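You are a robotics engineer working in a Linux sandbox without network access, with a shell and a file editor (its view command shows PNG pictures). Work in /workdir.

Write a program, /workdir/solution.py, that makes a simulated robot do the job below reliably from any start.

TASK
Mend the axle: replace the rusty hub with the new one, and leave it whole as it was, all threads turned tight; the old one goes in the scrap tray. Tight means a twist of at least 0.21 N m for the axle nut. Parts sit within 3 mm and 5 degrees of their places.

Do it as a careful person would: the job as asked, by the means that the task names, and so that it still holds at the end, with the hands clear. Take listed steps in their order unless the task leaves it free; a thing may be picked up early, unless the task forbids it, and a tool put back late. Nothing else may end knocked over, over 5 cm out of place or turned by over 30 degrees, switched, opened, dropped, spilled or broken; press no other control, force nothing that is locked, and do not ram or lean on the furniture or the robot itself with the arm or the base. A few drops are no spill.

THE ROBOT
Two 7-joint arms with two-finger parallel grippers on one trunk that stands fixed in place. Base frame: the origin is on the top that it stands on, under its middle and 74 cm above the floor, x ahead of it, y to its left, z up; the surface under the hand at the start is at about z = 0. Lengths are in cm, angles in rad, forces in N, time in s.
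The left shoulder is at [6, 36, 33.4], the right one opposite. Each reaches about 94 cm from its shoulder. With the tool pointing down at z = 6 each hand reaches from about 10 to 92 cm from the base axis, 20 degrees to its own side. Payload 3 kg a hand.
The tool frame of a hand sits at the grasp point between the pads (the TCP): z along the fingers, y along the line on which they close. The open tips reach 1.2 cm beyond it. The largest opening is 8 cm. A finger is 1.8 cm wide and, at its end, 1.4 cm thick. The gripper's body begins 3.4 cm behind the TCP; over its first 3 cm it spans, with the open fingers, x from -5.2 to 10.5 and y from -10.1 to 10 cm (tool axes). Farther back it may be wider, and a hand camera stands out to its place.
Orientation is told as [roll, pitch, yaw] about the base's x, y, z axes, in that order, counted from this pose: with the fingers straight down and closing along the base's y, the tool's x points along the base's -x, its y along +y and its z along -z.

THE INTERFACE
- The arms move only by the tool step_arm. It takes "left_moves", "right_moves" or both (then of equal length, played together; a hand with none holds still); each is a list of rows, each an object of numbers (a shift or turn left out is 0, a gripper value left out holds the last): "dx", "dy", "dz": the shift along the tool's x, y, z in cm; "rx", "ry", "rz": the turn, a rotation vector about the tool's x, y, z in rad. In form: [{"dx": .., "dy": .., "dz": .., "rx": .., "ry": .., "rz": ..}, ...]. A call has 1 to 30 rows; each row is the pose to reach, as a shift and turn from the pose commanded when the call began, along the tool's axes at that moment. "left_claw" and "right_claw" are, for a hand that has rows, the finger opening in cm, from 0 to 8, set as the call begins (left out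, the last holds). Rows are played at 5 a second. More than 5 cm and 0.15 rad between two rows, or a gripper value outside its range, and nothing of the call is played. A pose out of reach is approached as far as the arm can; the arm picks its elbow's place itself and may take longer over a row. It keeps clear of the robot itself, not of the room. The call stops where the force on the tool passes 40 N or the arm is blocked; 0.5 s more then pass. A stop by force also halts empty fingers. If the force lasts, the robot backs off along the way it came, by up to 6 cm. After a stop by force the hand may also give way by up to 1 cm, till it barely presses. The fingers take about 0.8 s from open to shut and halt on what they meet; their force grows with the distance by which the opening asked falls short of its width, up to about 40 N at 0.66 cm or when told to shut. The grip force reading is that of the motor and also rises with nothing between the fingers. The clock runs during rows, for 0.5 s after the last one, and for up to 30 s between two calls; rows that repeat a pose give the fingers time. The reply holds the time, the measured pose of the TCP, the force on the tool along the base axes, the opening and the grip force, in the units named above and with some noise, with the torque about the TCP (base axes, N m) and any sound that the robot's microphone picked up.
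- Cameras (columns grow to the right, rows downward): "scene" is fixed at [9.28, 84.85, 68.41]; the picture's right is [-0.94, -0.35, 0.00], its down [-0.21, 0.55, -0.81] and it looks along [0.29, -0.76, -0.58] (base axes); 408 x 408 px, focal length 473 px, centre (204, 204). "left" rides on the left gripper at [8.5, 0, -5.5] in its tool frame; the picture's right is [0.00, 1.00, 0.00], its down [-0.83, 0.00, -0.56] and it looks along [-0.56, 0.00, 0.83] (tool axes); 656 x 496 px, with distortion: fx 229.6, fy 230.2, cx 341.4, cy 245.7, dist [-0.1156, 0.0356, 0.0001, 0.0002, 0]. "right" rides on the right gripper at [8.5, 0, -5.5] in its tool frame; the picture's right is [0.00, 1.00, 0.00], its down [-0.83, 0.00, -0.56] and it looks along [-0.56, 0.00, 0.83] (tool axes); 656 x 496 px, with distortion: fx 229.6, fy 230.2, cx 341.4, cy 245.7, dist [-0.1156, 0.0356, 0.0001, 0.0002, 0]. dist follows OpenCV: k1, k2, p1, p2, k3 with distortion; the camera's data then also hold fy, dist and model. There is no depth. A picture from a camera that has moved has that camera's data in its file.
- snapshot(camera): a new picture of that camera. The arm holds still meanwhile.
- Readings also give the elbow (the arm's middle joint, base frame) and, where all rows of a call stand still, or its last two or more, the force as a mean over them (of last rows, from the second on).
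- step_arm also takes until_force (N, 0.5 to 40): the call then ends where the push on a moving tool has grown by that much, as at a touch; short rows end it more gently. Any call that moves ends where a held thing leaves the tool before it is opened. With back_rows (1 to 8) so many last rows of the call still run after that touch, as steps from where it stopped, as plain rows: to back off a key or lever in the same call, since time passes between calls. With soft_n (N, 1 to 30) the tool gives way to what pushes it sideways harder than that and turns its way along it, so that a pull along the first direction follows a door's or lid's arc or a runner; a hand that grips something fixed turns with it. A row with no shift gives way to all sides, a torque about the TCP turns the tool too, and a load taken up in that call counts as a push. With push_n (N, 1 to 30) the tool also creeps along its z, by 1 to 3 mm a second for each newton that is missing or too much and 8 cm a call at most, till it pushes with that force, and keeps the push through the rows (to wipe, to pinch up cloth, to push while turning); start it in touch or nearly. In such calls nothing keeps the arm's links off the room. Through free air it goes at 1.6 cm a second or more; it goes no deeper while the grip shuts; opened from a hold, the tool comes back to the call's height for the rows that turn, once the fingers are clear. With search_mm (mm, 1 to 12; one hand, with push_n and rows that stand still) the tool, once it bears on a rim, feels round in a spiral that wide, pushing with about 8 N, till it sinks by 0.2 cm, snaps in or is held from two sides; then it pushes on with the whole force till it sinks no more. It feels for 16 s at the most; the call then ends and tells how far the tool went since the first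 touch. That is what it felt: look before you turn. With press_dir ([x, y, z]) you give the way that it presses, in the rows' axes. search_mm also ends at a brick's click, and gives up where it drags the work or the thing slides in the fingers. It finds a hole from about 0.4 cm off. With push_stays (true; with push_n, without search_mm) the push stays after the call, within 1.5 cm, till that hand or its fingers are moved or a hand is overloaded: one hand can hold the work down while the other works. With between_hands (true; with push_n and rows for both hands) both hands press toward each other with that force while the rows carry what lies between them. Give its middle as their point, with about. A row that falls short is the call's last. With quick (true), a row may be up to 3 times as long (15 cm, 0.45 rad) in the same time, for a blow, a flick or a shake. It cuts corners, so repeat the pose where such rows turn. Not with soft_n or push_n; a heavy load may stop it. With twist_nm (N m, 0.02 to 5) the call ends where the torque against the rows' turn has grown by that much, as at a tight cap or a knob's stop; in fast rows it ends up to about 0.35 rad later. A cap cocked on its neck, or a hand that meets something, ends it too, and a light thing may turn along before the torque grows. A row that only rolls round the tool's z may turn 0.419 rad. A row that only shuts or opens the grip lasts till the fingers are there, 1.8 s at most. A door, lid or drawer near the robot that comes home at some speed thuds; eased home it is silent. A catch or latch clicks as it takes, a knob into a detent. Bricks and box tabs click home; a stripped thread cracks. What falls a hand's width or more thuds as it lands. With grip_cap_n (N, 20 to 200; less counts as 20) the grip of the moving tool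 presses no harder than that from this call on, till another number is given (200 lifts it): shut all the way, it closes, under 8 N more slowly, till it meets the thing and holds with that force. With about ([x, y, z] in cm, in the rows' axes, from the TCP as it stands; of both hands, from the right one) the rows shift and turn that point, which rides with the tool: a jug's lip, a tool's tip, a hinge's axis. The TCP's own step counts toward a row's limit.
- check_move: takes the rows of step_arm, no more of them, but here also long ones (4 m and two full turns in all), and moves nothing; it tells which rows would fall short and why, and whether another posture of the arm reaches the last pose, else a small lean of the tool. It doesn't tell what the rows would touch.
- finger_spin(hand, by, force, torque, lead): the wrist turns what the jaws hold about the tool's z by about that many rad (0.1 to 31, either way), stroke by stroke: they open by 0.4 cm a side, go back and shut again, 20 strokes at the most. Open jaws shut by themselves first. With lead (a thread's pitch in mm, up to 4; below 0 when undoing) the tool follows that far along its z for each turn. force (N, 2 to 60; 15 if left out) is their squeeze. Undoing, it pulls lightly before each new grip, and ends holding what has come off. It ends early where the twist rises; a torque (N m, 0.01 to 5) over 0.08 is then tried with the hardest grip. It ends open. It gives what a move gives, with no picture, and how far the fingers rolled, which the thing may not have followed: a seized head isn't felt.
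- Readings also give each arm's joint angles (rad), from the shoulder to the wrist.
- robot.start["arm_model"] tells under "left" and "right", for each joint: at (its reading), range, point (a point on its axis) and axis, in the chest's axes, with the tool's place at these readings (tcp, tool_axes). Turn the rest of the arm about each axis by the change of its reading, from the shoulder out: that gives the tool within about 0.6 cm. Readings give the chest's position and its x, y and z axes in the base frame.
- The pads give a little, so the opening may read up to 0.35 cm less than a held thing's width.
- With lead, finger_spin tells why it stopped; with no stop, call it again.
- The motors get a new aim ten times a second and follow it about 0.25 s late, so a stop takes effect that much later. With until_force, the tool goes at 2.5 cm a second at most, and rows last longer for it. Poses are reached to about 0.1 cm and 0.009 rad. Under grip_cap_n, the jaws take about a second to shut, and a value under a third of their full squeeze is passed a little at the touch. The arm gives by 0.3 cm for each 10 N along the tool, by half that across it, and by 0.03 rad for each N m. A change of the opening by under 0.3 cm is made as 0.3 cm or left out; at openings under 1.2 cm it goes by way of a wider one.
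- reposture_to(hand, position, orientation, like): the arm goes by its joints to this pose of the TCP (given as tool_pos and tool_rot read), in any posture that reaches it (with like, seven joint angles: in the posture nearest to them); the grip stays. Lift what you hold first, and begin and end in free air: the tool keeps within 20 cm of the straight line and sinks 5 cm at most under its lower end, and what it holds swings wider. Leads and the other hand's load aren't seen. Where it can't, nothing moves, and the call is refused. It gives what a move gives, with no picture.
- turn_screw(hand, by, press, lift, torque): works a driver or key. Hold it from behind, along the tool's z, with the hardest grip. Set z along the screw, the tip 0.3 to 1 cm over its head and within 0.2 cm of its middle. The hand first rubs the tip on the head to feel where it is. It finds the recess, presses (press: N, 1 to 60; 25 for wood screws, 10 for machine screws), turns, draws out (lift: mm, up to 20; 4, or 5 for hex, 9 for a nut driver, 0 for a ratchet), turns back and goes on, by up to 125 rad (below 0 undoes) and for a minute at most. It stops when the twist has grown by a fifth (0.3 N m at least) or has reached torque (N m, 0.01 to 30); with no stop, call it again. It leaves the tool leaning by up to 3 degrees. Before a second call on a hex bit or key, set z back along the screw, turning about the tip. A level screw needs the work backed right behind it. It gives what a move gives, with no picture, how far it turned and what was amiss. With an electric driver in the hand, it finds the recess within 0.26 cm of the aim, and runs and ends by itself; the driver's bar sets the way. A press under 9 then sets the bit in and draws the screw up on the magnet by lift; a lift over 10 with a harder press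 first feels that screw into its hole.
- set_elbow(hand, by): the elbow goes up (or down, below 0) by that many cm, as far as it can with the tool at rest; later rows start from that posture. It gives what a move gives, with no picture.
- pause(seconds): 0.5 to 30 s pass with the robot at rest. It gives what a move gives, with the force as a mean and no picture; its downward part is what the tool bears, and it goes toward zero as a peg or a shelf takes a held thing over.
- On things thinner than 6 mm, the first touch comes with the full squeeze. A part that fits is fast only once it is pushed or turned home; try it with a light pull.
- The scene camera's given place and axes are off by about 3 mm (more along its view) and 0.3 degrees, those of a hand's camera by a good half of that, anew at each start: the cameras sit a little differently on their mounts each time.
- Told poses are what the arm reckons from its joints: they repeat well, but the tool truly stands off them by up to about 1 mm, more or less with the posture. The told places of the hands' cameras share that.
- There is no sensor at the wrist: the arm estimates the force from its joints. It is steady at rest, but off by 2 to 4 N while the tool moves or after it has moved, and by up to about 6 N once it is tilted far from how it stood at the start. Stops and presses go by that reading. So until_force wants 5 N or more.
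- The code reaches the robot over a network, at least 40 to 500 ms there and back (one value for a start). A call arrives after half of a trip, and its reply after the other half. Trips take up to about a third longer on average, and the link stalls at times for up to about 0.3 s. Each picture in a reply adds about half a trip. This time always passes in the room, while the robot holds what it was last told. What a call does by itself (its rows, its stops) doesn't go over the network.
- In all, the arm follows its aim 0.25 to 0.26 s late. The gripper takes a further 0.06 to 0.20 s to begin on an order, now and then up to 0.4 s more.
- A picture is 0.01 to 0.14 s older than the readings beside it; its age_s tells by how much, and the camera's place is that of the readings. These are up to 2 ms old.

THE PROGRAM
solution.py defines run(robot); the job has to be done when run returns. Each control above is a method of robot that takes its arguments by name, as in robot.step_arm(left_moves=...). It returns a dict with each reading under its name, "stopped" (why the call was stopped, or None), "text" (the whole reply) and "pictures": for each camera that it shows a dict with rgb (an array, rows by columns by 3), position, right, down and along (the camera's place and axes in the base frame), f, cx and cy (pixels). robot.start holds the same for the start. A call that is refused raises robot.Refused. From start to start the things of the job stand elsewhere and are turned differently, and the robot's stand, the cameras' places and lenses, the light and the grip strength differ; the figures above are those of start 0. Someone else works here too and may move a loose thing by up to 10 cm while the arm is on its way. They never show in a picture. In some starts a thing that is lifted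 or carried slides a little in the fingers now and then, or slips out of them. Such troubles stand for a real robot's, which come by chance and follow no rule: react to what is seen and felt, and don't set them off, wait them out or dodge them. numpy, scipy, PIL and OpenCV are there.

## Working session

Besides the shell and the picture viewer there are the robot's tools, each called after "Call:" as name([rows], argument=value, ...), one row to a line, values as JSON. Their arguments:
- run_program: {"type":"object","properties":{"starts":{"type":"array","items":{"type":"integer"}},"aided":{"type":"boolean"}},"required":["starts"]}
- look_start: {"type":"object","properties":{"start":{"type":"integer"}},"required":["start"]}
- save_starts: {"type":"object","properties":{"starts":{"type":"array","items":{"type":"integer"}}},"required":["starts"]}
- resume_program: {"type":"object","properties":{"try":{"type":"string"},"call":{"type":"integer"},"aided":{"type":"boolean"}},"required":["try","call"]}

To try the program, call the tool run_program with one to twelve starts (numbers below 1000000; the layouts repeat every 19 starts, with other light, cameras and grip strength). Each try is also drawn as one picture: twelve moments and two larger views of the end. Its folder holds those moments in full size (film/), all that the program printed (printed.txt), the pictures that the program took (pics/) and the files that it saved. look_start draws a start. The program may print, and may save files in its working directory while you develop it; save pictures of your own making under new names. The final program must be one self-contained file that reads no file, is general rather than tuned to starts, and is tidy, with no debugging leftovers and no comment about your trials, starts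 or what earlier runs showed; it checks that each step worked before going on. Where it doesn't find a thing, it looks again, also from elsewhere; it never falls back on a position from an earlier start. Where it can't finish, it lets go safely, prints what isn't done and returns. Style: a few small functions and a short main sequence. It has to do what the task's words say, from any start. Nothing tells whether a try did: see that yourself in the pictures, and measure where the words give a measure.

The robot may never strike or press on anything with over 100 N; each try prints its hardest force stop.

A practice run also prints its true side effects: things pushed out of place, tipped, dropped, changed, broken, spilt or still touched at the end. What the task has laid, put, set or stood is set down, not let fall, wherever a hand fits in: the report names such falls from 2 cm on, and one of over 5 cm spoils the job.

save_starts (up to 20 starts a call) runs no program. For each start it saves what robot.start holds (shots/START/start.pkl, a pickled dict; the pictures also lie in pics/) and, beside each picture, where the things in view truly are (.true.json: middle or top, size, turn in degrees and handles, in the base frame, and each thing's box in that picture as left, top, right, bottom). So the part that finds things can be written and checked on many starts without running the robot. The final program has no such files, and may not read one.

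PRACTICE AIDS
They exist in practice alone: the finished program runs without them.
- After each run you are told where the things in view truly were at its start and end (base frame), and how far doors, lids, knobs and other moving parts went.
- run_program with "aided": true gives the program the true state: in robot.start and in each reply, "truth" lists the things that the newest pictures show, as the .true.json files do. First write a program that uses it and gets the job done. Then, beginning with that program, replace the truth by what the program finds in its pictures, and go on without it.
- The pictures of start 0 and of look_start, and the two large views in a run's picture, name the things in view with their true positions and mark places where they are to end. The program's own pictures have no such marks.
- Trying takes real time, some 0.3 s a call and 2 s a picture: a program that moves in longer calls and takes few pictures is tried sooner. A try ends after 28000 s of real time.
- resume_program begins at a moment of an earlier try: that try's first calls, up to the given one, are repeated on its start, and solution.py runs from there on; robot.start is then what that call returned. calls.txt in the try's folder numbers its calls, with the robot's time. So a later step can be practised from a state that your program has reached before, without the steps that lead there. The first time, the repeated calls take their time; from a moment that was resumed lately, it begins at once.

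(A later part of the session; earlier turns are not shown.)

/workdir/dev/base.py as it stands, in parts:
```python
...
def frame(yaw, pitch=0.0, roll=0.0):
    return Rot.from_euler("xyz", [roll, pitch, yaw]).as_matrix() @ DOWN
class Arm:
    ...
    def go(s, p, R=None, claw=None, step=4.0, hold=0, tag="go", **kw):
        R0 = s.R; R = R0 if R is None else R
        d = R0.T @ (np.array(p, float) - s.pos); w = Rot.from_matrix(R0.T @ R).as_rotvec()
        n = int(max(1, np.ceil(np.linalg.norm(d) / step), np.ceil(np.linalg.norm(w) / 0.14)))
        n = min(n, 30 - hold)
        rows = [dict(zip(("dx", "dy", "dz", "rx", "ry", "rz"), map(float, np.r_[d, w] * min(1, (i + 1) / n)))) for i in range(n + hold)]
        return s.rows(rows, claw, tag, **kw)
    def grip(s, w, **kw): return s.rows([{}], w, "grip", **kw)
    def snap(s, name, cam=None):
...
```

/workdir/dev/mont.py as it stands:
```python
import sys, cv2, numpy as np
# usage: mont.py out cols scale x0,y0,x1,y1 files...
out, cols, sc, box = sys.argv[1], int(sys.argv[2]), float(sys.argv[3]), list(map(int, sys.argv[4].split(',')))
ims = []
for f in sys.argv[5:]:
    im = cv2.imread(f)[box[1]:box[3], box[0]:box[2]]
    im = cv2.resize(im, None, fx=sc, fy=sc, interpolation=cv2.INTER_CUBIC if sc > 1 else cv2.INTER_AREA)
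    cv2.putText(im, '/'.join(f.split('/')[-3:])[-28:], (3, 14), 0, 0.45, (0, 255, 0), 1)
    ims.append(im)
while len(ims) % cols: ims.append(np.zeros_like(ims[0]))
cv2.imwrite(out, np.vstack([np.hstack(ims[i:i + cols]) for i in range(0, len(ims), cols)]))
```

Call:
resume_program(try="005_start0", call=36, aided=true)

```text
start 0: the program ran to its end; ended at 292 s after 6 calls; force stops 0; side effects: wh nut is still touched; picture: runs/006_start0/film.png
truly, at the start (base frame, cm): new hub middle [38.3, 37.5, 2.6], turned 101.0 degrees; dust cap middle [35.0, 14.0, 13.7], turned -90.0 degrees; rusty hub middle [35.0, 14.0, 8.8], turned -90.0 degrees; scrap tray top [26.4, -10.0, 0.4], turned -105.0 degrees; wheel hub leaflet middle [62.7, 27.0, 13.3], turned -88.0 degrees
truly, at the end (base frame, cm): new hub middle [38.3, 37.5, 2.6], turned 101.0 degrees; thrust spacer middle [35.0, 14.0, 11.9], turned -90.0 degrees; axle nut middle [35.0, 14.0, 18.4], turned -170.0 degrees; dust cap middle [48.0, -3.9, 2.2], turned -90.0 degrees; rusty hub middle [35.0, 14.0, 8.8], turned -90.0 degrees; scrap tray top [26.4, -10.0, 0.4], turned -105.0 degrees; scrap tray middle [26.4, -10.0, 1.8], turned -105.0 degrees; wheel hub leaflet middle [62.7, 27.0, 13.3], turned -88.0 degrees; rust loosener can middle [68.0, -29.0, 11.0], turned -110.0 degrees; brake cleaner can middle [69.0, -38.0, 9.8], turned -78.0 degrees
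go         t=266.3 [35.01, 13.99, 14.48] [0.0, 0.002, 0.0] F [0.4, 0.1, 0.0] T [-0.03, 0.04, -0.03] op 4.58 0.1 q7 0.471 None []
go         t=267.4 [35.01, 13.98, 14.48] [0.0, 0.002, 0.0] F [0.4, 0.2, 0.0] T [-0.04, 0.04, -0.03] op 4.58 0.0 q7 0.471 None []
spin       t=287.5 [35.0, 14.02, 15.01] [0.005, -0.002, 1.747] F [-0.1, 1.3, -0.7] T [-0.1, 0.04, 0.02] op 2.96 27.7 q7 2.018 it has come off its thread and is still held []
       ['fingers rolled: -4.887', 'strokes: 3', 'stopped: it has come off its thread and is still held']
   truth: [('new hub', [38.3, 37.5, 2.6], 101.0, 0), ('thrust spacer', [35.0, 14.0, 11.9], -90.0, 0), ('axle nut', [35.0, 14.0, 14.5], -170.0, 0), ('dust cap', [48.0, -3.9, 2.2], -90.0, 0), ('rusty hub', [35.0, 14.0, 8.8], -90.0, 0)]
go         t=290.7 [34.97, 14.04, 19.07] [0.005, -0.002, 1.745] F [-0.8, 1.4, -1.5] T [-0.11, -0.14, -0.04] op 2.96 39.5 q7 1.916 None []
   truth: [('new hub', [38.3, 37.5, 2.6], 101.0, 0), ('thrust spacer', [35.0, 14.0, 11.9], -90.0, 0), ('axle nut', [35.0, 14.0, 18.4], -170.0, 0), ('dust cap', [48.0, -3.9, 2.2], -90.0, 0), ('rusty hub', [35.0, 14.0, 8.8], -90.0, 0)]
```

```bash
cd /workdir; tail -2 runs/006_start0/calls.txt; cat > dev/e5.py <<'EOF'
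def run(robot):
    L = Arm(robot, "left")
    L.snap("d0")
    L.go([35,14,22],frame(0)); L.go([46,-16,22],frame(0)); L.go([46,-16,3],frame(0)); L.snap("d1")
    L.go([46,-16,1.0],frame(0),step=0.2,until_force=5); L.grip(4.5); L.snap("d2")
    L.go([46,-16,8],frame(0)); L.snap("d3")
    L.go([46,-16,22],frame(0)); L.go([35,14,20],frame(0),claw=5); L.snap("d4")
    L.go([35,14,13.2],frame(0)); L.go([35,14,12.7],frame(0),step=0.2); L.snap("d5")
    L.grip(0); L.go([35,14,19],frame(0),step=1); L.snap("d6")
    L.go([54,-14,19],frame(0)); L.go([54,-14,3],frame(0));
    L.go([54,-14,0.8],frame(0),step=0.2,until_force=5); L.grip(5); L.snap("d7")
    L.go([54,-14,8],frame(0)); L.snap("d8")
    L.go([54,-14,20],frame(0)); L.go([35,14,20],frame(0),claw=6.5); L.snap("d9")
    L.go([35,14,10.3],frame(0),step=1); L.snap("e0")
    L.grip(0); L.snap("e1"); L.go([35,14,22],frame(0),step=1); L.snap("e2")
    L.go([26.4,-10,22],frame(0)); L.snap("e3"); L.go([26.4,-10,6],frame(0)); L.go([26.4,-10,3.5],frame(0),step=0.2,until_force=6); L.grip(6.5); L.snap("e4")
    L.go([26.4,-10,22],frame(0)); L.go([35,14,20],frame(0)); L.snap("e5")
    L.go([29,14,16],frame(0)); L.snap("e6")
    L.go([35,14,20],frame(0))
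    L.go([38.3,37.5,14],frame(0)); L.snap("e7")
    L.go([38.3,37.5,8],frame(0)); L.snap("e8")
EOF
cat dev/base.py dev/e5.py > solution.py
```

```text
41 290.7 s step_arm
42 291.1 s snapshot
```

Call:
resume_program(try="006_start0", call=42, aided=true)

```text
start 0: the program ran to its end; ended at 371 s after 51 calls; force stops 1, the hardest at 248 N; side effects: none; picture: runs/007_start0/film.png
truly, at the start (base frame, cm): new hub middle [38.3, 37.5, 2.6], turned 101.0 degrees; dust cap middle [35.0, 14.0, 13.7], turned -90.0 degrees; rusty hub middle [35.0, 14.0, 8.8], turned -90.0 degrees; scrap tray top [26.4, -10.0, 0.4], turned -105.0 degrees; wheel hub leaflet middle [62.7, 27.0, 13.3], turned -88.0 degrees
truly, at the end (base frame, cm): new hub middle [38.3, 37.5, 2.6], turned 101.0 degrees; thrust spacer middle [54.0, -13.9, 0.5], turned -90.0 degrees; axle nut middle [46.1, -16.0, 0.7], turned 90.0 degrees; dust cap middle [48.0, -3.9, 2.2], turned -90.0 degrees; rusty hub middle [26.4, -10.1, 3.0], turned -91.0 degrees; scrap tray top [26.4, -10.0, 0.4], turned -105.0 degrees; wheel hub leaflet middle [62.7, 27.0, 13.3], turned -88.0 degrees; rust loosener can middle [68.0, -29.0, 11.0], turned -110.0 degrees; brake cleaner can middle [69.0, -38.0, 9.8], turned -78.0 degrees
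commanded pose now lies on the row's line, as far along as the tool got"]
grip       t=356.9 [26.39, -10.08, 6.05] [-0.004, 0.0, -0.003] F [-1.3, 0.9, -0.4] T [-0.04, -0.14, 0.01] op 6.5 0.0 q7 1.714 None []
       ['stops so far: 1, the hardest at 248 N']
   truth: [('new hub', [38.3, 37.5, 2.6], 101.0, 0), ('thrust spacer', [54.0, -13.9, 0.5], -90.0, 0), ('axle nut', [46.1, -16.0, 0.7], 90.0, 0), ('dust cap', [48.0, -3.9, 2.2], -90.0, 0), ('rusty hub', [26.4, -10.1, 3.0], -91.0, 0)]
go         t=359.2 [26.49, -10.07, 21.91] [0.0, 0.0, -0.002] F [0.6, 1.6, 0.2] T [-0.05, 0.11, -0.07] op 6.5 0.0 q7 1.29 None []
       ['stops so far: 1, the hardest at 248 N']
go         t=361.6 [34.88, 14.05, 20.14] [0.003, 0.005, 0.0] F [-0.2, -0.1, -0.4] T [0.01, -0.01, 0.0] op 6.5 0.0 q7 0.325 None []
       ['stops so far: 1, the hardest at 248 N']
   truth: [('new hub', [38.3, 37.5, 2.6], 101.0, 0), ('thrust spacer', [54.0, -13.9, 0.5], -90.0, 0), ('axle nut', [46.1, -16.0, 0.7], 90.0, 0), ('dust cap', [48.0, -3.9, 2.2], -90.0, 0), ('rusty hub', [26.4, -10.1, 3.0], -91.0, 0)]
go         t=363.5 [29.01, 14.03, 15.98] [0.004, -0.007, 0.003] F [-0.8, 1.7, 3.2] T [-0.1, -0.05, 0.09] op 6.5 0.1 q7 0.353 None []
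       ['stops so far: 1, the hardest at 248 N']
   truth: [('new hub', [38.3, 37.5, 2.6], 101.0, 0), ('thrust spacer', [54.0, -13.9, 0.5], -90.0, 0), ('axle nut', [46.1, -16.0, 0.7], 90.0, 0), ('dust cap', [48.0, -3.9, 2.2], -90.0, 0), ('rusty hub', [26.4, -10.1, 3.0], -91.0, 0)]
go         t=365.7 [35.04, 14.01, 20.01] [0.0, 0.002, 0.0] F [-0.2, 2.2, 0.7] T [-0.16, 0.07, -0.12] op 6.5 0.0 q7 0.318 None []
       ['stops so far: 1, the hardest at 248 N']
go         t=368.1 [38.29, 37.49, 13.87] [-0.007, 0.002, -0.004] F [-0.3, -0.5, 0.0] T [0.14, -0.01, 0.0] op 6.5 0.0 q7 -0.22 None []
       ['stops so far: 1, the hardest at 248 N']
   truth: [('new hub', [38.3, 37.5, 2.6], 101.0, 0), ('thrust spacer', [54.0, -13.9, 0.5], -90.0, 0), ('axle nut', [46.1, -16.0, 0.7], 90.0, 0), ('dust cap', [48.0, -3.9, 2.2], -90.0, 0), ('rusty hub', [26.4, -10.1, 3.0], -91.0, 0)]
go         t=370.2 [38.34, 37.5, 8.04] [0.003, 0.0, 0.005] F [1.0, 0.5, 1.0] T [0.06, 0.07, -0.03] op 6.5 0.1 q7 -0.019 None []
       ['stops so far: 1, the hardest at 248 N']
   truth: [('new hub', [38.3, 37.5, 2.6], 101.0, 0), ('thrust spacer', [54.0, -13.9, 0.5], -90.0, 0), ('axle nut', [46.1, -16.0, 0.7], 90.0, 0), ('dust cap', [48.0, -3.9, 2.2], -90.0, 0), ('rusty hub', [26.4, -10.1, 3.0], -91.0, 0)]
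```

```bash
cd /workdir; grep -v "^       \['stop" runs/007_start0/printed.txt | sed -e "s/('new hub', \[38.3, 37.5, 2.6\], 101.0, 0), //" -e "s/('dust cap', \[48.0, -3.9, 2.2\], -90.0, 0), //" | cut -c1-200 | sed -n 1,64p; cd runs/007_start0;  python3 ../../dev/mont.py /tmp/m.png 4 1.3 180,100,500,420 d0.png d2.png d3.png d4.png d5.png d6.png d8.png d9.png e0.png e2.png e5.png e6.png e3.png e4.png e7.png e8.png
```

```text
   truth: [('thrust spacer', [35.0, 14.0, 11.9], -90.0, 0), ('axle nut', [35.0, 14.0, 18.4], -170.0, 0), ('rusty hub', [35.0, 14.0, 8.8], -90.0, 0)]
go         t=295.6 [35.04, 13.96, 22.01] [-0.002, 0.002, 0.007] F [-0.9, 1.5, -0.8] T [-0.17, -0.06, -0.08] op 2.96 39.9 q7 0.363 None []
go         t=298.3 [45.79, -16.07, 21.89] [0.0, -0.004, -0.008] F [0.0, 1.9, 0.4] T [-0.06, 0.03, -0.03] op 2.96 39.1 q7 1.182 None []
go         t=300.2 [45.91, -15.97, 3.04] [0.002, 0.0, 0.002] F [-1.2, 1.5, 0.6] T [-0.17, -0.08, -0.16] op 2.96 39.4 q7 1.312 None []
   truth: [('thrust spacer', [35.0, 14.0, 11.9], -90.0, 0), ('axle nut', [45.9, -15.9, 2.4], 90.0, 0), ('rusty hub', [35.0, 14.0, 8.8], -90.0, 0)]
go         t=304.0 [46.06, -15.97, 1.34] [0.003, 0.0, 0.002] F [-0.9, 1.2, 2.0] T [-0.12, 0.0, 0.02] op 2.96 39.5 q7 1.316 stopped in row 11 (left hand): the force on the tool changed by as much as wa
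       ["stopped in row 11 (left hand): the force on the tool changed by as much as was asked; the commanded pose now lies on the row's line, as far along as the tool got"]
grip       t=305.3 [46.07, -15.97, 1.34] [0.003, 0.0, 0.002] F [-0.6, 1.3, 1.9] T [-0.13, 0.01, 0.02] op 4.46 0.1 q7 1.316 None []
   truth: [('thrust spacer', [35.0, 14.0, 11.9], -90.0, 0), ('axle nut', [46.1, -16.0, 0.7], 90.0, 0), ('rusty hub', [35.0, 14.0, 8.8], -90.0, 0)]
go         t=307.2 [45.96, -15.97, 7.97] [0.003, 0.0, 0.002] F [0.6, 0.3, -0.6] T [-0.09, 0.17, 0.03] op 4.46 0.0 q7 1.279 None []
   truth: [('thrust spacer', [35.0, 14.0, 11.9], -90.0, 0), ('axle nut', [46.1, -16.0, 0.7], 90.0, 0), ('rusty hub', [35.0, 14.0, 8.8], -90.0, 0)]
go         t=309.5 [46.04, -15.88, 22.08] [-0.007, 0.001, -0.002] F [-0.5, 0.1, 0.6] T [0.06, -0.1, -0.02] op 4.46 0.0 q7 1.182 None []
go         t=312.1 [35.06, 14.04, 20.0] [-0.003, 0.002, -0.002] F [0.8, 0.1, -0.2] T [0.06, 0.09, -0.01] op 4.96 0.1 q7 0.332 None []
   truth: [('thrust spacer', [35.0, 14.0, 11.9], -90.0, 0), ('axle nut', [46.1, -16.0, 0.7], 90.0, 0), ('rusty hub', [35.0, 14.0, 8.8], -90.0, 0)]
go         t=314.2 [35.05, 14.01, 13.16] [0.007, -0.002, -0.003] F [-0.8, 0.5, 2.6] T [-0.01, -0.02, 0.0] op 4.96 0.1 q7 0.456 None []
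go         t=315.7 [35.0, 13.94, 12.74] [-0.002, 0.0, 0.004] F [-0.1, 1.4, 0.3] T [-0.15, -0.06, 0.03] op 4.96 0.0 q7 0.461 None []
   truth: [('thrust spacer', [35.0, 14.0, 11.9], -90.0, 0), ('axle nut', [46.1, -16.0, 0.7], 90.0, 0), ('rusty hub', [35.0, 14.0, 8.8], -90.0, 0)]
grip       t=318.3 [34.99, 13.94, 12.73] [-0.002, 0.0, 0.002] F [0.0, 1.4, 0.4] T [-0.15, -0.06, 0.03] op 3.5 40.3 q7 0.461 None []
go         t=320.6 [34.97, 14.03, 19.03] [-0.002, 0.0, 0.004] F [-0.8, 1.8, -1.4] T [-0.14, -0.09, -0.06] op 3.5 39.8 q7 0.346 None []
   truth: [('thrust spacer', [35.0, 14.0, 18.1], -90.0, 0), ('axle nut', [46.1, -16.0, 0.7], 90.0, 0), ('rusty hub', [35.0, 14.0, 8.8], -90.0, 0)]
go         t=324.1 [53.96, -14.04, 18.85] [0.0, -0.002, -0.003] F [-0.8, 1.5, -0.2] T [-0.09, -0.05, -0.08] op 3.5 39.7 q7 1.093 None []
go         t=325.8 [53.93, -14.09, 3.12] [0.0, 0.0, -0.005] F [0.1, 0.7, 1.5] T [0.02, 0.05, -0.01] op 3.5 40.1 q7 1.157 None []
go         t=329.0 [53.98, -13.98, 1.33] [0.001, 0.002, 0.003] F [0.0, 0.8, 2.4] T [-0.07, 0.05, 0.0] op 3.5 40.0 q7 1.164 stopped in row 12 (left hand): the force on the tool changed by as much as wa
       ["stopped in row 12 (left hand): the force on the tool changed by as much as was asked; the commanded pose now lies on the row's line, as far along as the tool got"]
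grip       t=330.5 [53.96, -13.91, 1.3] [0.001, 0.002, 0.003] F [0.3, 0.2, 2.4] T [0.0, 0.08, -0.05] op 5.0 0.0 q7 1.164 None []
   truth: [('thrust spacer', [54.0, -13.9, 0.5], -90.0, 0), ('axle nut', [46.1, -16.0, 0.7], 90.0, 0), ('rusty hub', [35.0, 14.0, 8.8], -90.0, 0)]
go         t=332.4 [53.96, -14.02, 7.98] [0.0, 0.002, 0.005] F [-0.4, 0.8, -0.8] T [0.11, 0.02, 0.01] op 5.0 0.0 q7 1.14 None []
   truth: [('thrust spacer', [54.0, -13.9, 0.5], -90.0, 0), ('axle nut', [46.1, -16.0, 0.7], 90.0, 0), ('rusty hub', [35.0, 14.0, 8.8], -90.0, 0)]
go         t=334.9 [54.09, -13.94, 20.0] [0.0, 0.0, -0.003] F [-1.2, 0.8, -0.6] T [-0.01, -0.05, -0.18] op 5.0 0.1 q7 1.079 None []
go         t=337.6 [34.97, 13.98, 20.02] [-0.005, -0.004, -0.003] F [1.2, -0.5, 0.0] T [0.22, 0.12, -0.04] op 6.5 0.0 q7 0.311 None []
   truth: [('thrust spacer', [54.0, -13.9, 0.5], -90.0, 0), ('axle nut', [46.1, -16.0, 0.7], 90.0, 0), ('rusty hub', [35.0, 14.0, 8.8], -90.0, 0)]
go         t=341.4 [35.02, 14.05, 11.79] [0.0, 0.002, 0.005] F [-1.4, 1.1, 3.7] T [-0.02, 0.05, 0.03] op 6.5 0.1 q7 0.501 stopped in row 10 (left hand): the force on the tool passed its limit at 248 N
   truth: [('thrust spacer', [54.0, -13.9, 0.5], -90.0, 0), ('axle nut', [46.1, -16.0, 0.7], 90.0, 0), ('rusty hub', [35.0, 14.0, 8.8], -90.0, 0)]
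grip       t=344.1 [35.02, 14.03, 11.79] [0.0, 0.002, 0.005] F [-1.0, 3.2, 2.2] T [-0.26, 0.13, 0.05] op 5.19 40.3 q7 0.501 None []
   truth: [('thrust spacer', [54.0, -13.9, 0.5], -90.0, 0), ('axle nut', [46.1, -16.0, 0.7], 90.0, 0), ('rusty hub', [35.0, 14.0, 8.8], -90.0, 0)]
go         t=347.9 [34.97, 13.93, 21.95] [0.002, 0.004, 0.004] F [-1.7, 1.0, -13.0] T [0.02, -0.19, -0.1] op 5.19 39.8 q7 0.325 None []
   truth: [('thrust spacer', [54.0, -13.9, 0.5], -90.0, 0), ('axle nut', [46.1, -16.0, 0.7], 90.0, 0), ('rusty hub', [35.0, 13.9, 18.9], -90.0, 2)]
go         t=351.2 [26.32, -9.85, 21.94] [0.002, -0.004, -0.002] F [-0.5, 1.5, -11.7] T [-0.07, -0.08, -0.02] op 5.19 40.2 q7 1.29 None []
   truth: [('thrust spacer', [54.0, -13.9, 0.5], -90.0, 0), ('axle nut', [46.1, -16.0, 0.7], 90.0, 0), ('rusty hub', [26.3, -9.8, 18.9], -90.0, 1)]
go         t=354.0 [26.4, -10.0, 6.04] [0.0, 0.003, -0.002] F [0.1, 0.1, -7.4] T [0.05, -0.13, -0.01] op 5.19 39.7 q7 1.709 None []
go         t=355.5 [26.38, -10.07, 6.04] [0.005, 0.003, -0.002] F [-0.8, 1.8, -8.0] T [-0.12, -0.08, 0.01] op 5.19 40.2 q7 1.709 stopped in row 3 (left hand): the force on the tool changed by as much 
grip       t=356.9 [26.39, -10.08, 6.05] [-0.004, 0.0, -0.003] F [-1.3, 0.9, -0.4] T [-0.04, -0.14, 0.01] op 6.5 0.0 q7 1.714 None []
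   truth: [('thrust spacer', [54.0, -13.9, 0.5], -90.0, 0), ('axle nut', [46.1, -16.0, 0.7], 90.0, 0), ('rusty hub', [26.4, -10.1, 3.0], -91.0, 0)]
go         t=359.2 [26.49, -10.07, 21.91] [0.0, 0.0, -0.002] F [0.6, 1.6, 0.2] T [-0.05, 0.11, -0.07] op 6.5 0.0 q7 1.29 None []
go         t=361.6 [34.88, 14.05, 20.14] [0.003, 0.005, 0.0] F [-0.2, -0.1, -0.4] T [0.01, -0.01, 0.0] op 6.5 0.0 q7 0.325 None []
   truth: [('thrust spacer', [54.0, -13.9, 0.5], -90.0, 0), ('axle nut', [46.1, -16.0, 0.7], 90.0, 0), ('rusty hub', [26.4, -10.1, 3.0], -91.0, 0)]
go         t=363.5 [29.01, 14.03, 15.98] [0.004, -0.007, 0.003] F [-0.8, 1.7, 3.2] T [-0.1, -0.05, 0.09] op 6.5 0.1 q7 0.353 None []
   truth: [('thrust spacer', [54.0, -13.9, 0.5], -90.0, 0), ('axle nut', [46.1, -16.0, 0.7], 90.0, 0), ('rusty hub', [26.4, -10.1, 3.0], -91.0, 0)]
go         t=365.7 [35.04, 14.01, 20.01] [0.0, 0.002, 0.0] F [-0.2, 2.2, 0.7] T [-0.16, 0.07, -0.12] op 6.5 0.0 q7 0.318 None []
go         t=368.1 [38.29, 37.49, 13.87] [-0.007, 0.002, -0.004] F [-0.3, -0.5, 0.0] T [0.14, -0.01, 0.0] op 6.5 0.0 q7 -0.22 None []
   truth: [('thrust spacer', [54.0, -13.9, 0.5], -90.0, 0), ('axle nut', [46.1, -16.0, 0.7], 90.0, 0), ('rusty hub', [26.4, -10.1, 3.0], -91.0, 0)]
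go         t=370.2 [38.34, 37.5, 8.04] [0.003, 0.0, 0.005] F [1.0, 0.5, 1.0] T [0.06, 0.07, -0.03] op 6.5 0.1 q7 -0.019 None []
   truth: [('thrust spacer', [54.0, -13.9, 0.5], -90.0, 0), ('axle nut', [46.1, -16.0, 0.7], 90.0, 0), ('rusty hub', [26.4, -10.1, 3.0], -91.0, 0)]
```

View /tmp/m.png

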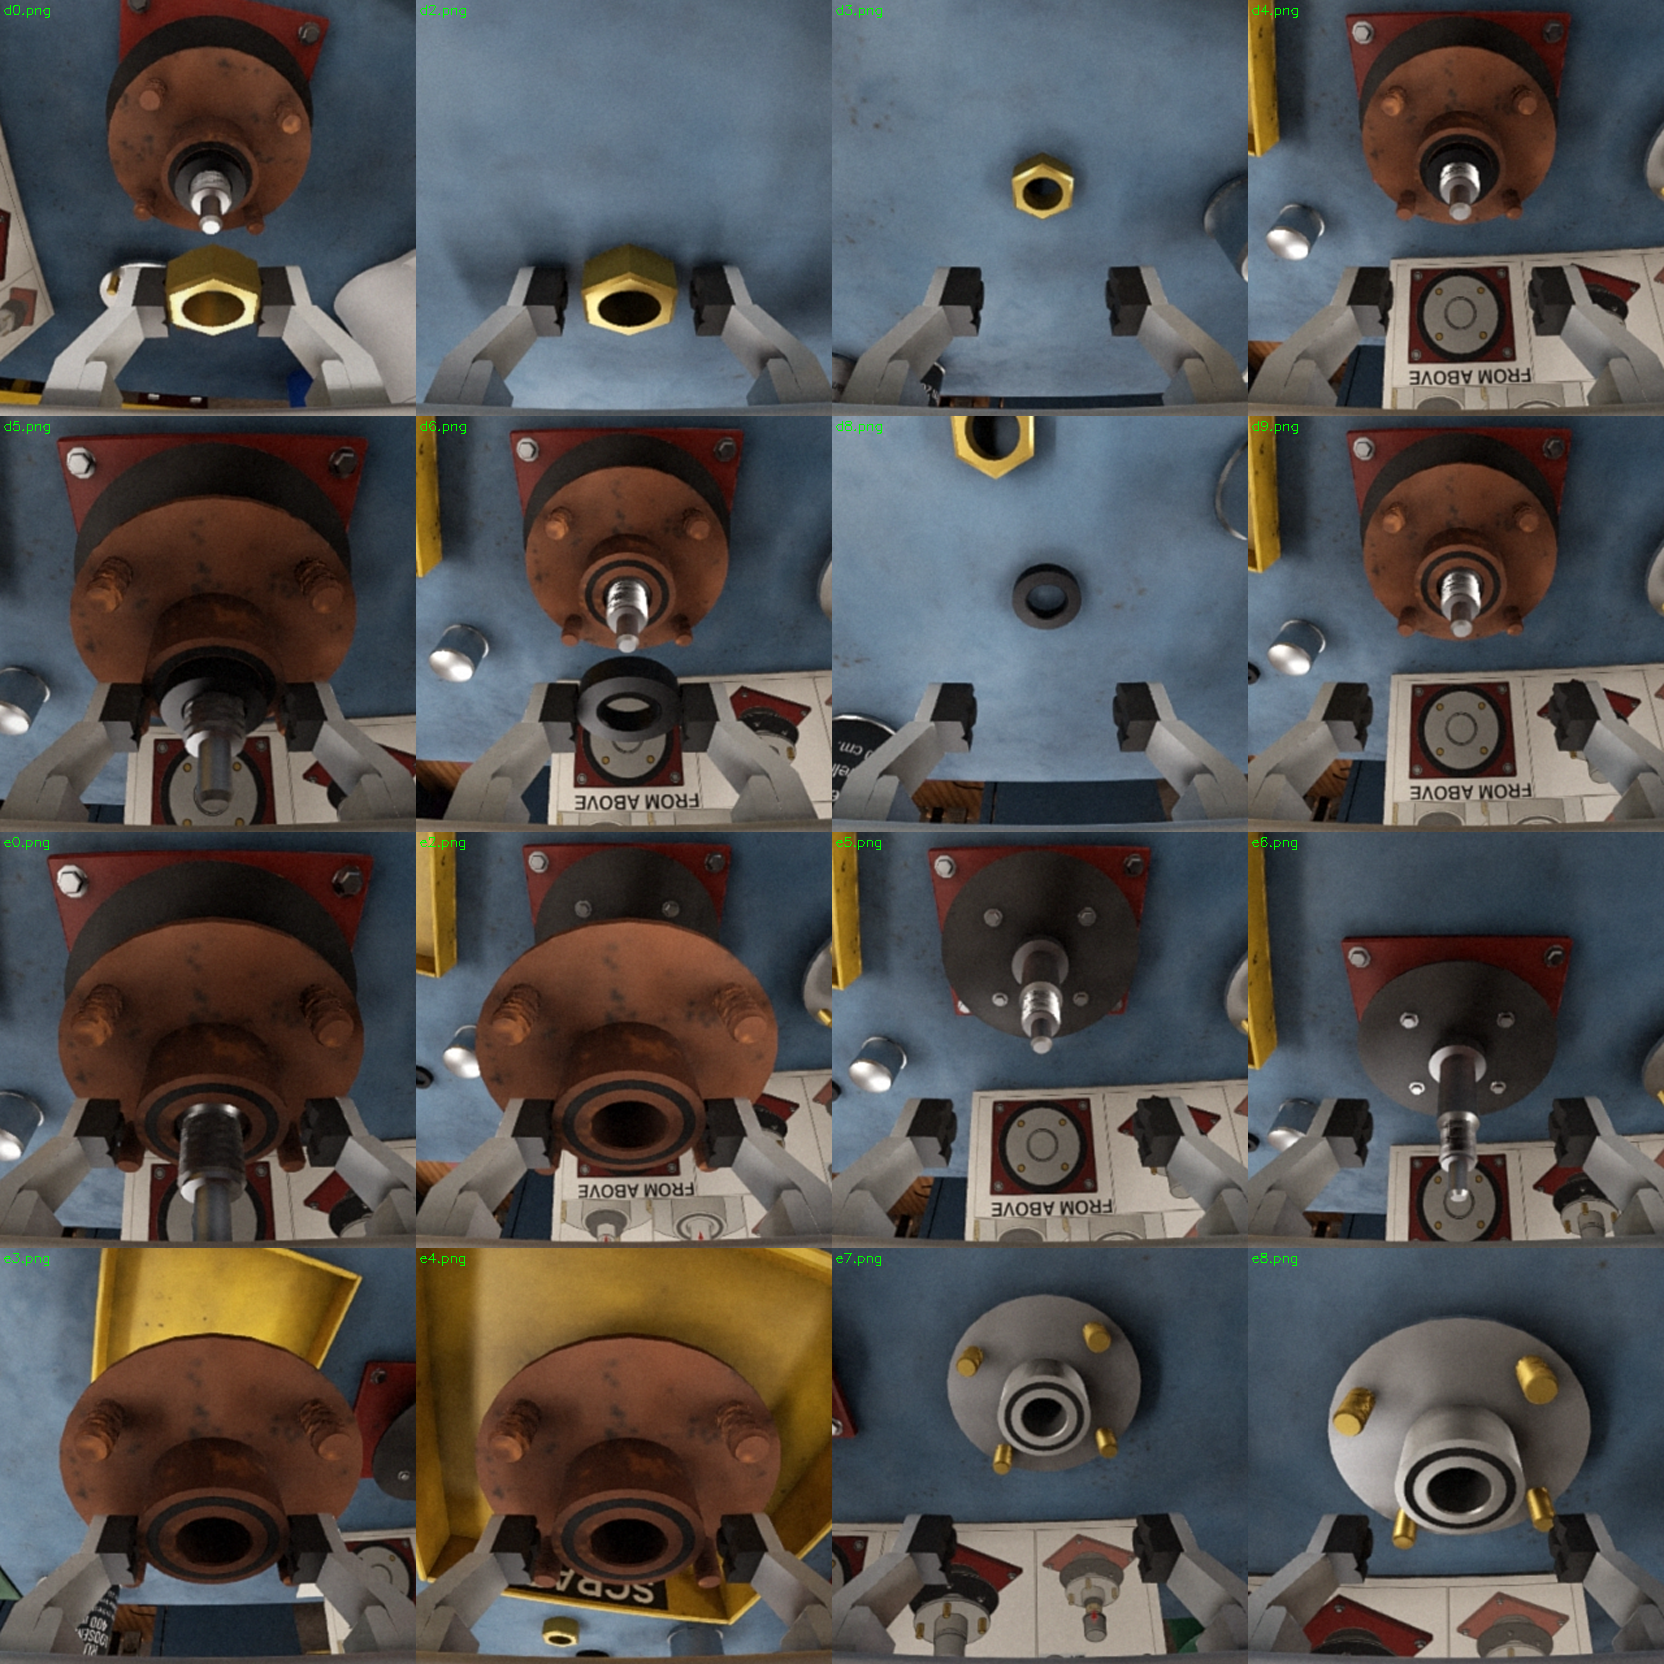

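```bash
cd /workdir; cat > dev/geo.py <<'EOF'
import numpy as np, pickle, cv2
from scipy.spatial.transform import Rotation as Rot
def load(f): return pickle.load(open(f,'rb'))
def project(p, X, corr=None):
    A=np.array([p['right'],p['down'],p['along']]); c=(np.asarray(X,float)-p['position'])@A.T
    if corr is not None: c=Rot.from_rotvec(corr[3:]).apply(c.reshape(-1,3)).reshape(c.shape)+corr[:3]
    x,y=c[...,0]/c[...,2],c[...,1]/c[...,2]; k1,k2,p1,p2,k3=p['dist']; r2=x*x+y*y; g=1+k1*r2+k2*r2**2+k3*r2**3
    return np.stack([p['f']*(x*g+2*p1*x*y+p2*(r2+2*x*x))+p['cx'], p['fy']*(y*g+p1*(r2+2*y*y)+2*p2*x*y)+p['cy']],-1)
def circ(c,r,z,n=90):
    a=np.linspace(0,2*np.pi,n,endpoint=False); return np.c_[c[0]+r*np.cos(a),c[1]+r*np.sin(a),np.full(n,z)]
def ray(p,uv):
    K=np.array([[p['f'],0,p['cx']],[0,p['fy'],p['cy']],[0,0,1]])
    n=cv2.undistortPointsIter(np.array(uv,float).reshape(-1,1,2),K,p['dist'],None,None,(3,50,1e-9)).reshape(-1,2)
    return np.c_[n,np.ones(len(n))]@np.array([p['right'],p['down'],p['along']])
def zoom(p,box,sc,pts=(),gain=1.0,grid=True):
    im=p['rgb'][box[1]:box[3],box[0]:box[2],::-1]; im=(255*(im/255.)**gain).astype(np.uint8)
    im=cv2.resize(im,None,fx=sc,fy=sc,interpolation=cv2.INTER_CUBIC)
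    for uv in pts:
        for u,v in uv: cv2.circle(im,(int(((u-box[0]+.5)*sc-.5)*16),int(((v-box[1]+.5)*sc-.5)*16)),14,(0,255,0),-1,cv2.LINE_AA,4)
    if grid:
        for v in range((box[1]//10+1)*10,box[3],10):
            y=int((v-box[1]+.5)*sc); cv2.line(im,(0,y),(8,y),(255,255,0),1); cv2.putText(im,str(v),(10,y+4),0,0.35,(255,255,0),1)
        for u in range((box[0]//10+1)*10,box[2],10):
            x=int((u-box[0]+.5)*sc); cv2.line(im,(x,0),(x,8),(255,255,0),1)
            if u%20==0: cv2.putText(im,str(u),(x-10,20),0,0.35,(255,255,0),1)
    return im
EOF
cat > /tmp/t.py <<'EOF'
import sys; sys.path.insert(0,'/workdir/dev')
from geo import *
a=load('runs/007_start0/e6.pkl')['pic']; b=load('runs/007_start0/e8.pkl')['pic']
print(a['position'],b['position'])
A=zoom(a,(250,170,435,400),4.0,gain=0.6); B=zoom(b,(230,135,460,365),4.0,gain=0.8)
cv2.imwrite('/tmp/m.png',np.hstack([A,B]))
EOF
python3 /tmp/t.py
```

```text
[20.5  14.05 21.46] [29.87 37.47 13.58]
```

View /tmp/m.png

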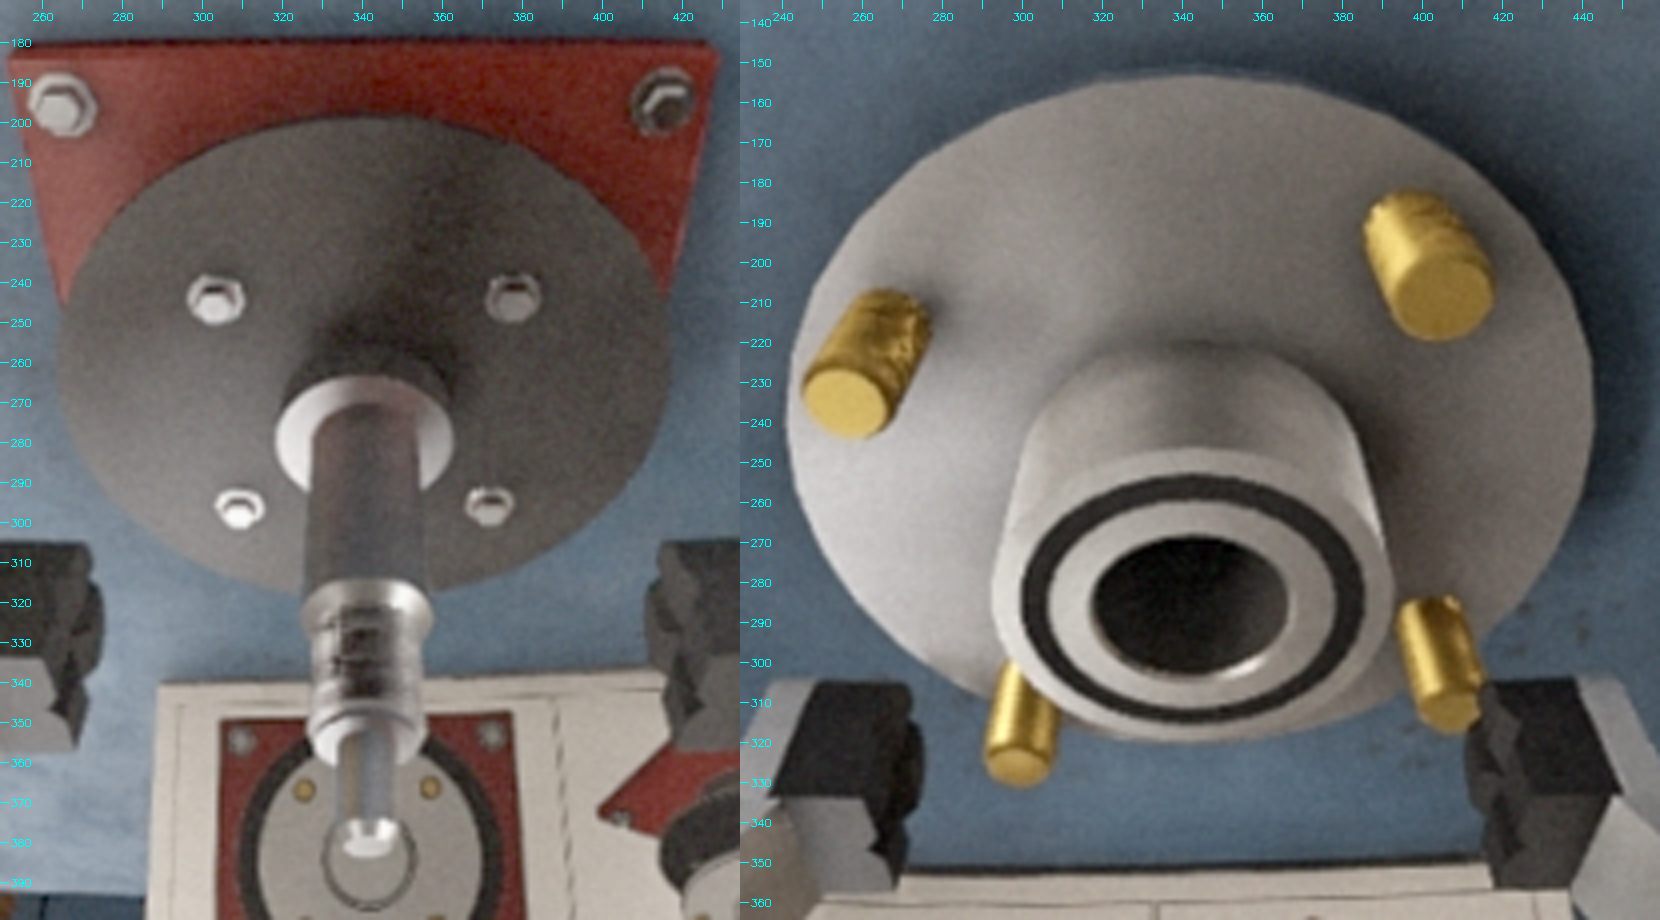

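```bash
cd /workdir; cat >> dev/geo.py <<'EOF'
from scipy.ndimage import map_coordinates, gaussian_filter
from scipy.optimize import least_squares
def edges(p,c,r,z,corr,reach=3,n=120):
    """strongest edge near each point of a circle"""
    if 'sm' not in p: p['sm']=cv2.GaussianBlur(np.sqrt(p['rgb'].astype(np.float32)),(0,0),0.8)
    uv=project(p,circ(c,r,z,n),corr); t=np.roll(uv,-1,0)-np.roll(uv,1,0); nn=np.c_[t[:,1],-t[:,0]]; nn/=np.linalg.norm(nn,axis=1)[:,None]
    s=np.arange(-reach-.5,reach+.51,.25); P=uv[:,None]+s[None,:,None]*nn[:,None]
    v=np.stack([map_coordinates(p['sm'][...,k],[P[...,1],P[...,0]],order=3,mode='nearest') for k in range(3)],-1)
    g=np.linalg.norm(v[:,4:]-v[:,:-4],axis=2); k=g.argmax(1); ok=(k>0)&(k<g.shape[1]-1)&(g.max(1)>0.35)&(uv[:,1]<400)&(uv[:,1]>3)
    return ok, uv+s[2:-2][k][:,None]*nn, nn
def fit(views,circles,fitcam=True,corr=np.zeros(6),reaches=(5,3,2,1.5,1.5)):
    """views: list of (pic, {circle name: centre, zoffset}); circles: name->(r,z)"""
    names=list(circles); x=np.r_[corr,np.array([circles[k] for k in names]).ravel()]; x0=x.copy()
    for reach in reaches:
        obs=[]
        for p,items in views:
            for k,c,dz in items:
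                i=6+2*names.index(k); obs.append((p,i,c,dz,*edges(p,c,x[i],x[i+1]+dz,x[:6],reach)))
        def res(x):
            o=[(((project(p,circ(c,x[i],x[i+1]+dz,120),x[:6])-e)*nn).sum(1))[ok] for p,i,c,dz,ok,e,nn in obs]
            return np.concatenate(o+[(x[:6]-x0[:6])/(np.r_[[.17]*3,[.003]*3] if fitcam else 1e-5)])
        s=least_squares(res,x,loss='cauchy',f_scale=.4,x_scale=np.r_[[.1]*3,[.005]*3,[.1]*(len(x)-6)]); x=s.x
    print('cam',x[:6].round(4),'median res',np.median(abs(s.fun)).round(3))
    for j,k in enumerate(names): print('  ',k,x[6+2*j:8+2*j].round(3))
    return x
EOF
cat > /tmp/t.py <<'EOF'
import sys; sys.path.insert(0,'/workdir/dev')
from geo import *
P=lambda n,r='007': load(f'runs/{r}_start0/{n}.pkl')['pic']
a=P('e6')
def onaxis(p,u,v,x=35):
    d=ray(p,[(u,v)])[0]; return (p['position']+d*(x-p['position'][0])/d[0]).round(2)
for nm,l,r,v in [('pin top',335,348.5,379),('thread top',327,356,355),('shaft top',325,357.5,322),('shoulder',318,363,278),('disc',263,417,256)]:
    A,B=onaxis(a,l,v),onaxis(a,r,v); print(nm,A[2],B[1]-A[1])
ax=(35,14); nh=(38.3,37.5)
C=dict(flange=(6.1,1.4),boss=(2.6,5.2),so=(2.2,5.2),si=(1.85,5.2),bore=(1.25,5.2),disc=(7,4.6),sh=(2.0,6.2),nut=(.9,1.4),spo=(1.8,.9),spi=(1.0,.9))
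hub=['flange','boss','so','si','bore']
V=[(P('e7'),[(k,nh,0) for k in hub]),(P('e8'),[(k,nh,0) for k in hub]),(P('d9'),[(k,ax,6.2) for k in hub[:4]]),(P('d6'),[(k,ax,6.2) for k in hub[:4]]),
 (P('e5'),[('disc',ax,0),('sh',ax,0)]),(P('e6'),[('disc',ax,0),('sh',ax,0)]),(P('d0'),[('flange',ax,6.2)]),(P('a7','003'),[('flange',ax,6.2)]),(P('a8','003'),[('flange',ax,6.2)]),
 (P('d3'),[('nut',(46.07,-15.97),0)]),(P('d2'),[('nut',(46.07,-15.97),0)]),(P('d8'),[('spo',(53.97,-13.92),0),('spi',(53.97,-13.92),0)]),(P('d7'),[('spo',(53.97,-13.92),0),('spi',(53.97,-13.92),0)])]
x=fit(V,C); N=list(C)
ims=[]
for p,items in [V[1],V[2],V[5],V[6],V[10],V[12]]:
    ims.append(zoom(p,(230,130,460,390),2.4,[project(p,circ(c,x[6+2*N.index(k)],x[7+2*N.index(k)]+dz,40),x[:6]) for k,c,dz in items],0.7,False))
cv2.imwrite('/tmp/m.png',np.vstack([np.hstack(ims[:3]),np.hstack(ims[3:])]))
# studs: two views
def tri(obs):
    f=lambda X: np.concatenate([project(p,X,x[:6])-uv for p,uv in obs]); return least_squares(f,[38,37,3]).x
b=P('e8')
for uv in [(257,235),(406,208),(299,326),(407,312)]:
    print([ (lambda X:(z,np.hypot(*(X[:2]-nh)).round(2),np.degrees(np.arctan2(*(X[:2]-nh)[::-1])).round(1)))(least_squares(lambda q:project(b,[*q,z],x[:6])-uv,nh).x) for z in (3.2,3.6,4.0)])
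EOF
python3 /tmp/t.py | sed 's/np.float64//g'
```

```text
pin top 14.87 0.8300000000000001
thread top 13.26 1.9399999999999995
shaft top 10.57 2.460000000000001
shoulder 5.66 4.17
disc 2.32 16.31
cam [ 0.1343 -0.0026  0.1125  0.0036 -0.0048 -0.005 ] median res 0.249
   flange [6.084 2.518]
   boss [2.594 5.14 ]
   so [2.221 5.131]
   si [1.855 5.143]
   bore [1.248 5.044]
   disc [7.375 4.818]
   sh [2.022 6.144]
   nut [0.992 1.314]
   spo [1.794 0.816]
   spi [1.062 0.815]
[(3.2, (5.06), (-113.6)), (3.6, (5.01), (-116.9)), (4.0, (4.98), (-120.4))]
[(3.2, (4.82), (138.6)), (3.6, (4.88), (141.2)), (4.0, (4.95), (143.7))]
[(3.2, (6.68), (-28.4)), (3.6, (6.15), (-29.9)), (4.0, (5.62), (-31.6))]
[(3.2, (6.34), (46.6)), (3.6, (5.87), (48.9)), (4.0, (5.42), (51.5))]
```

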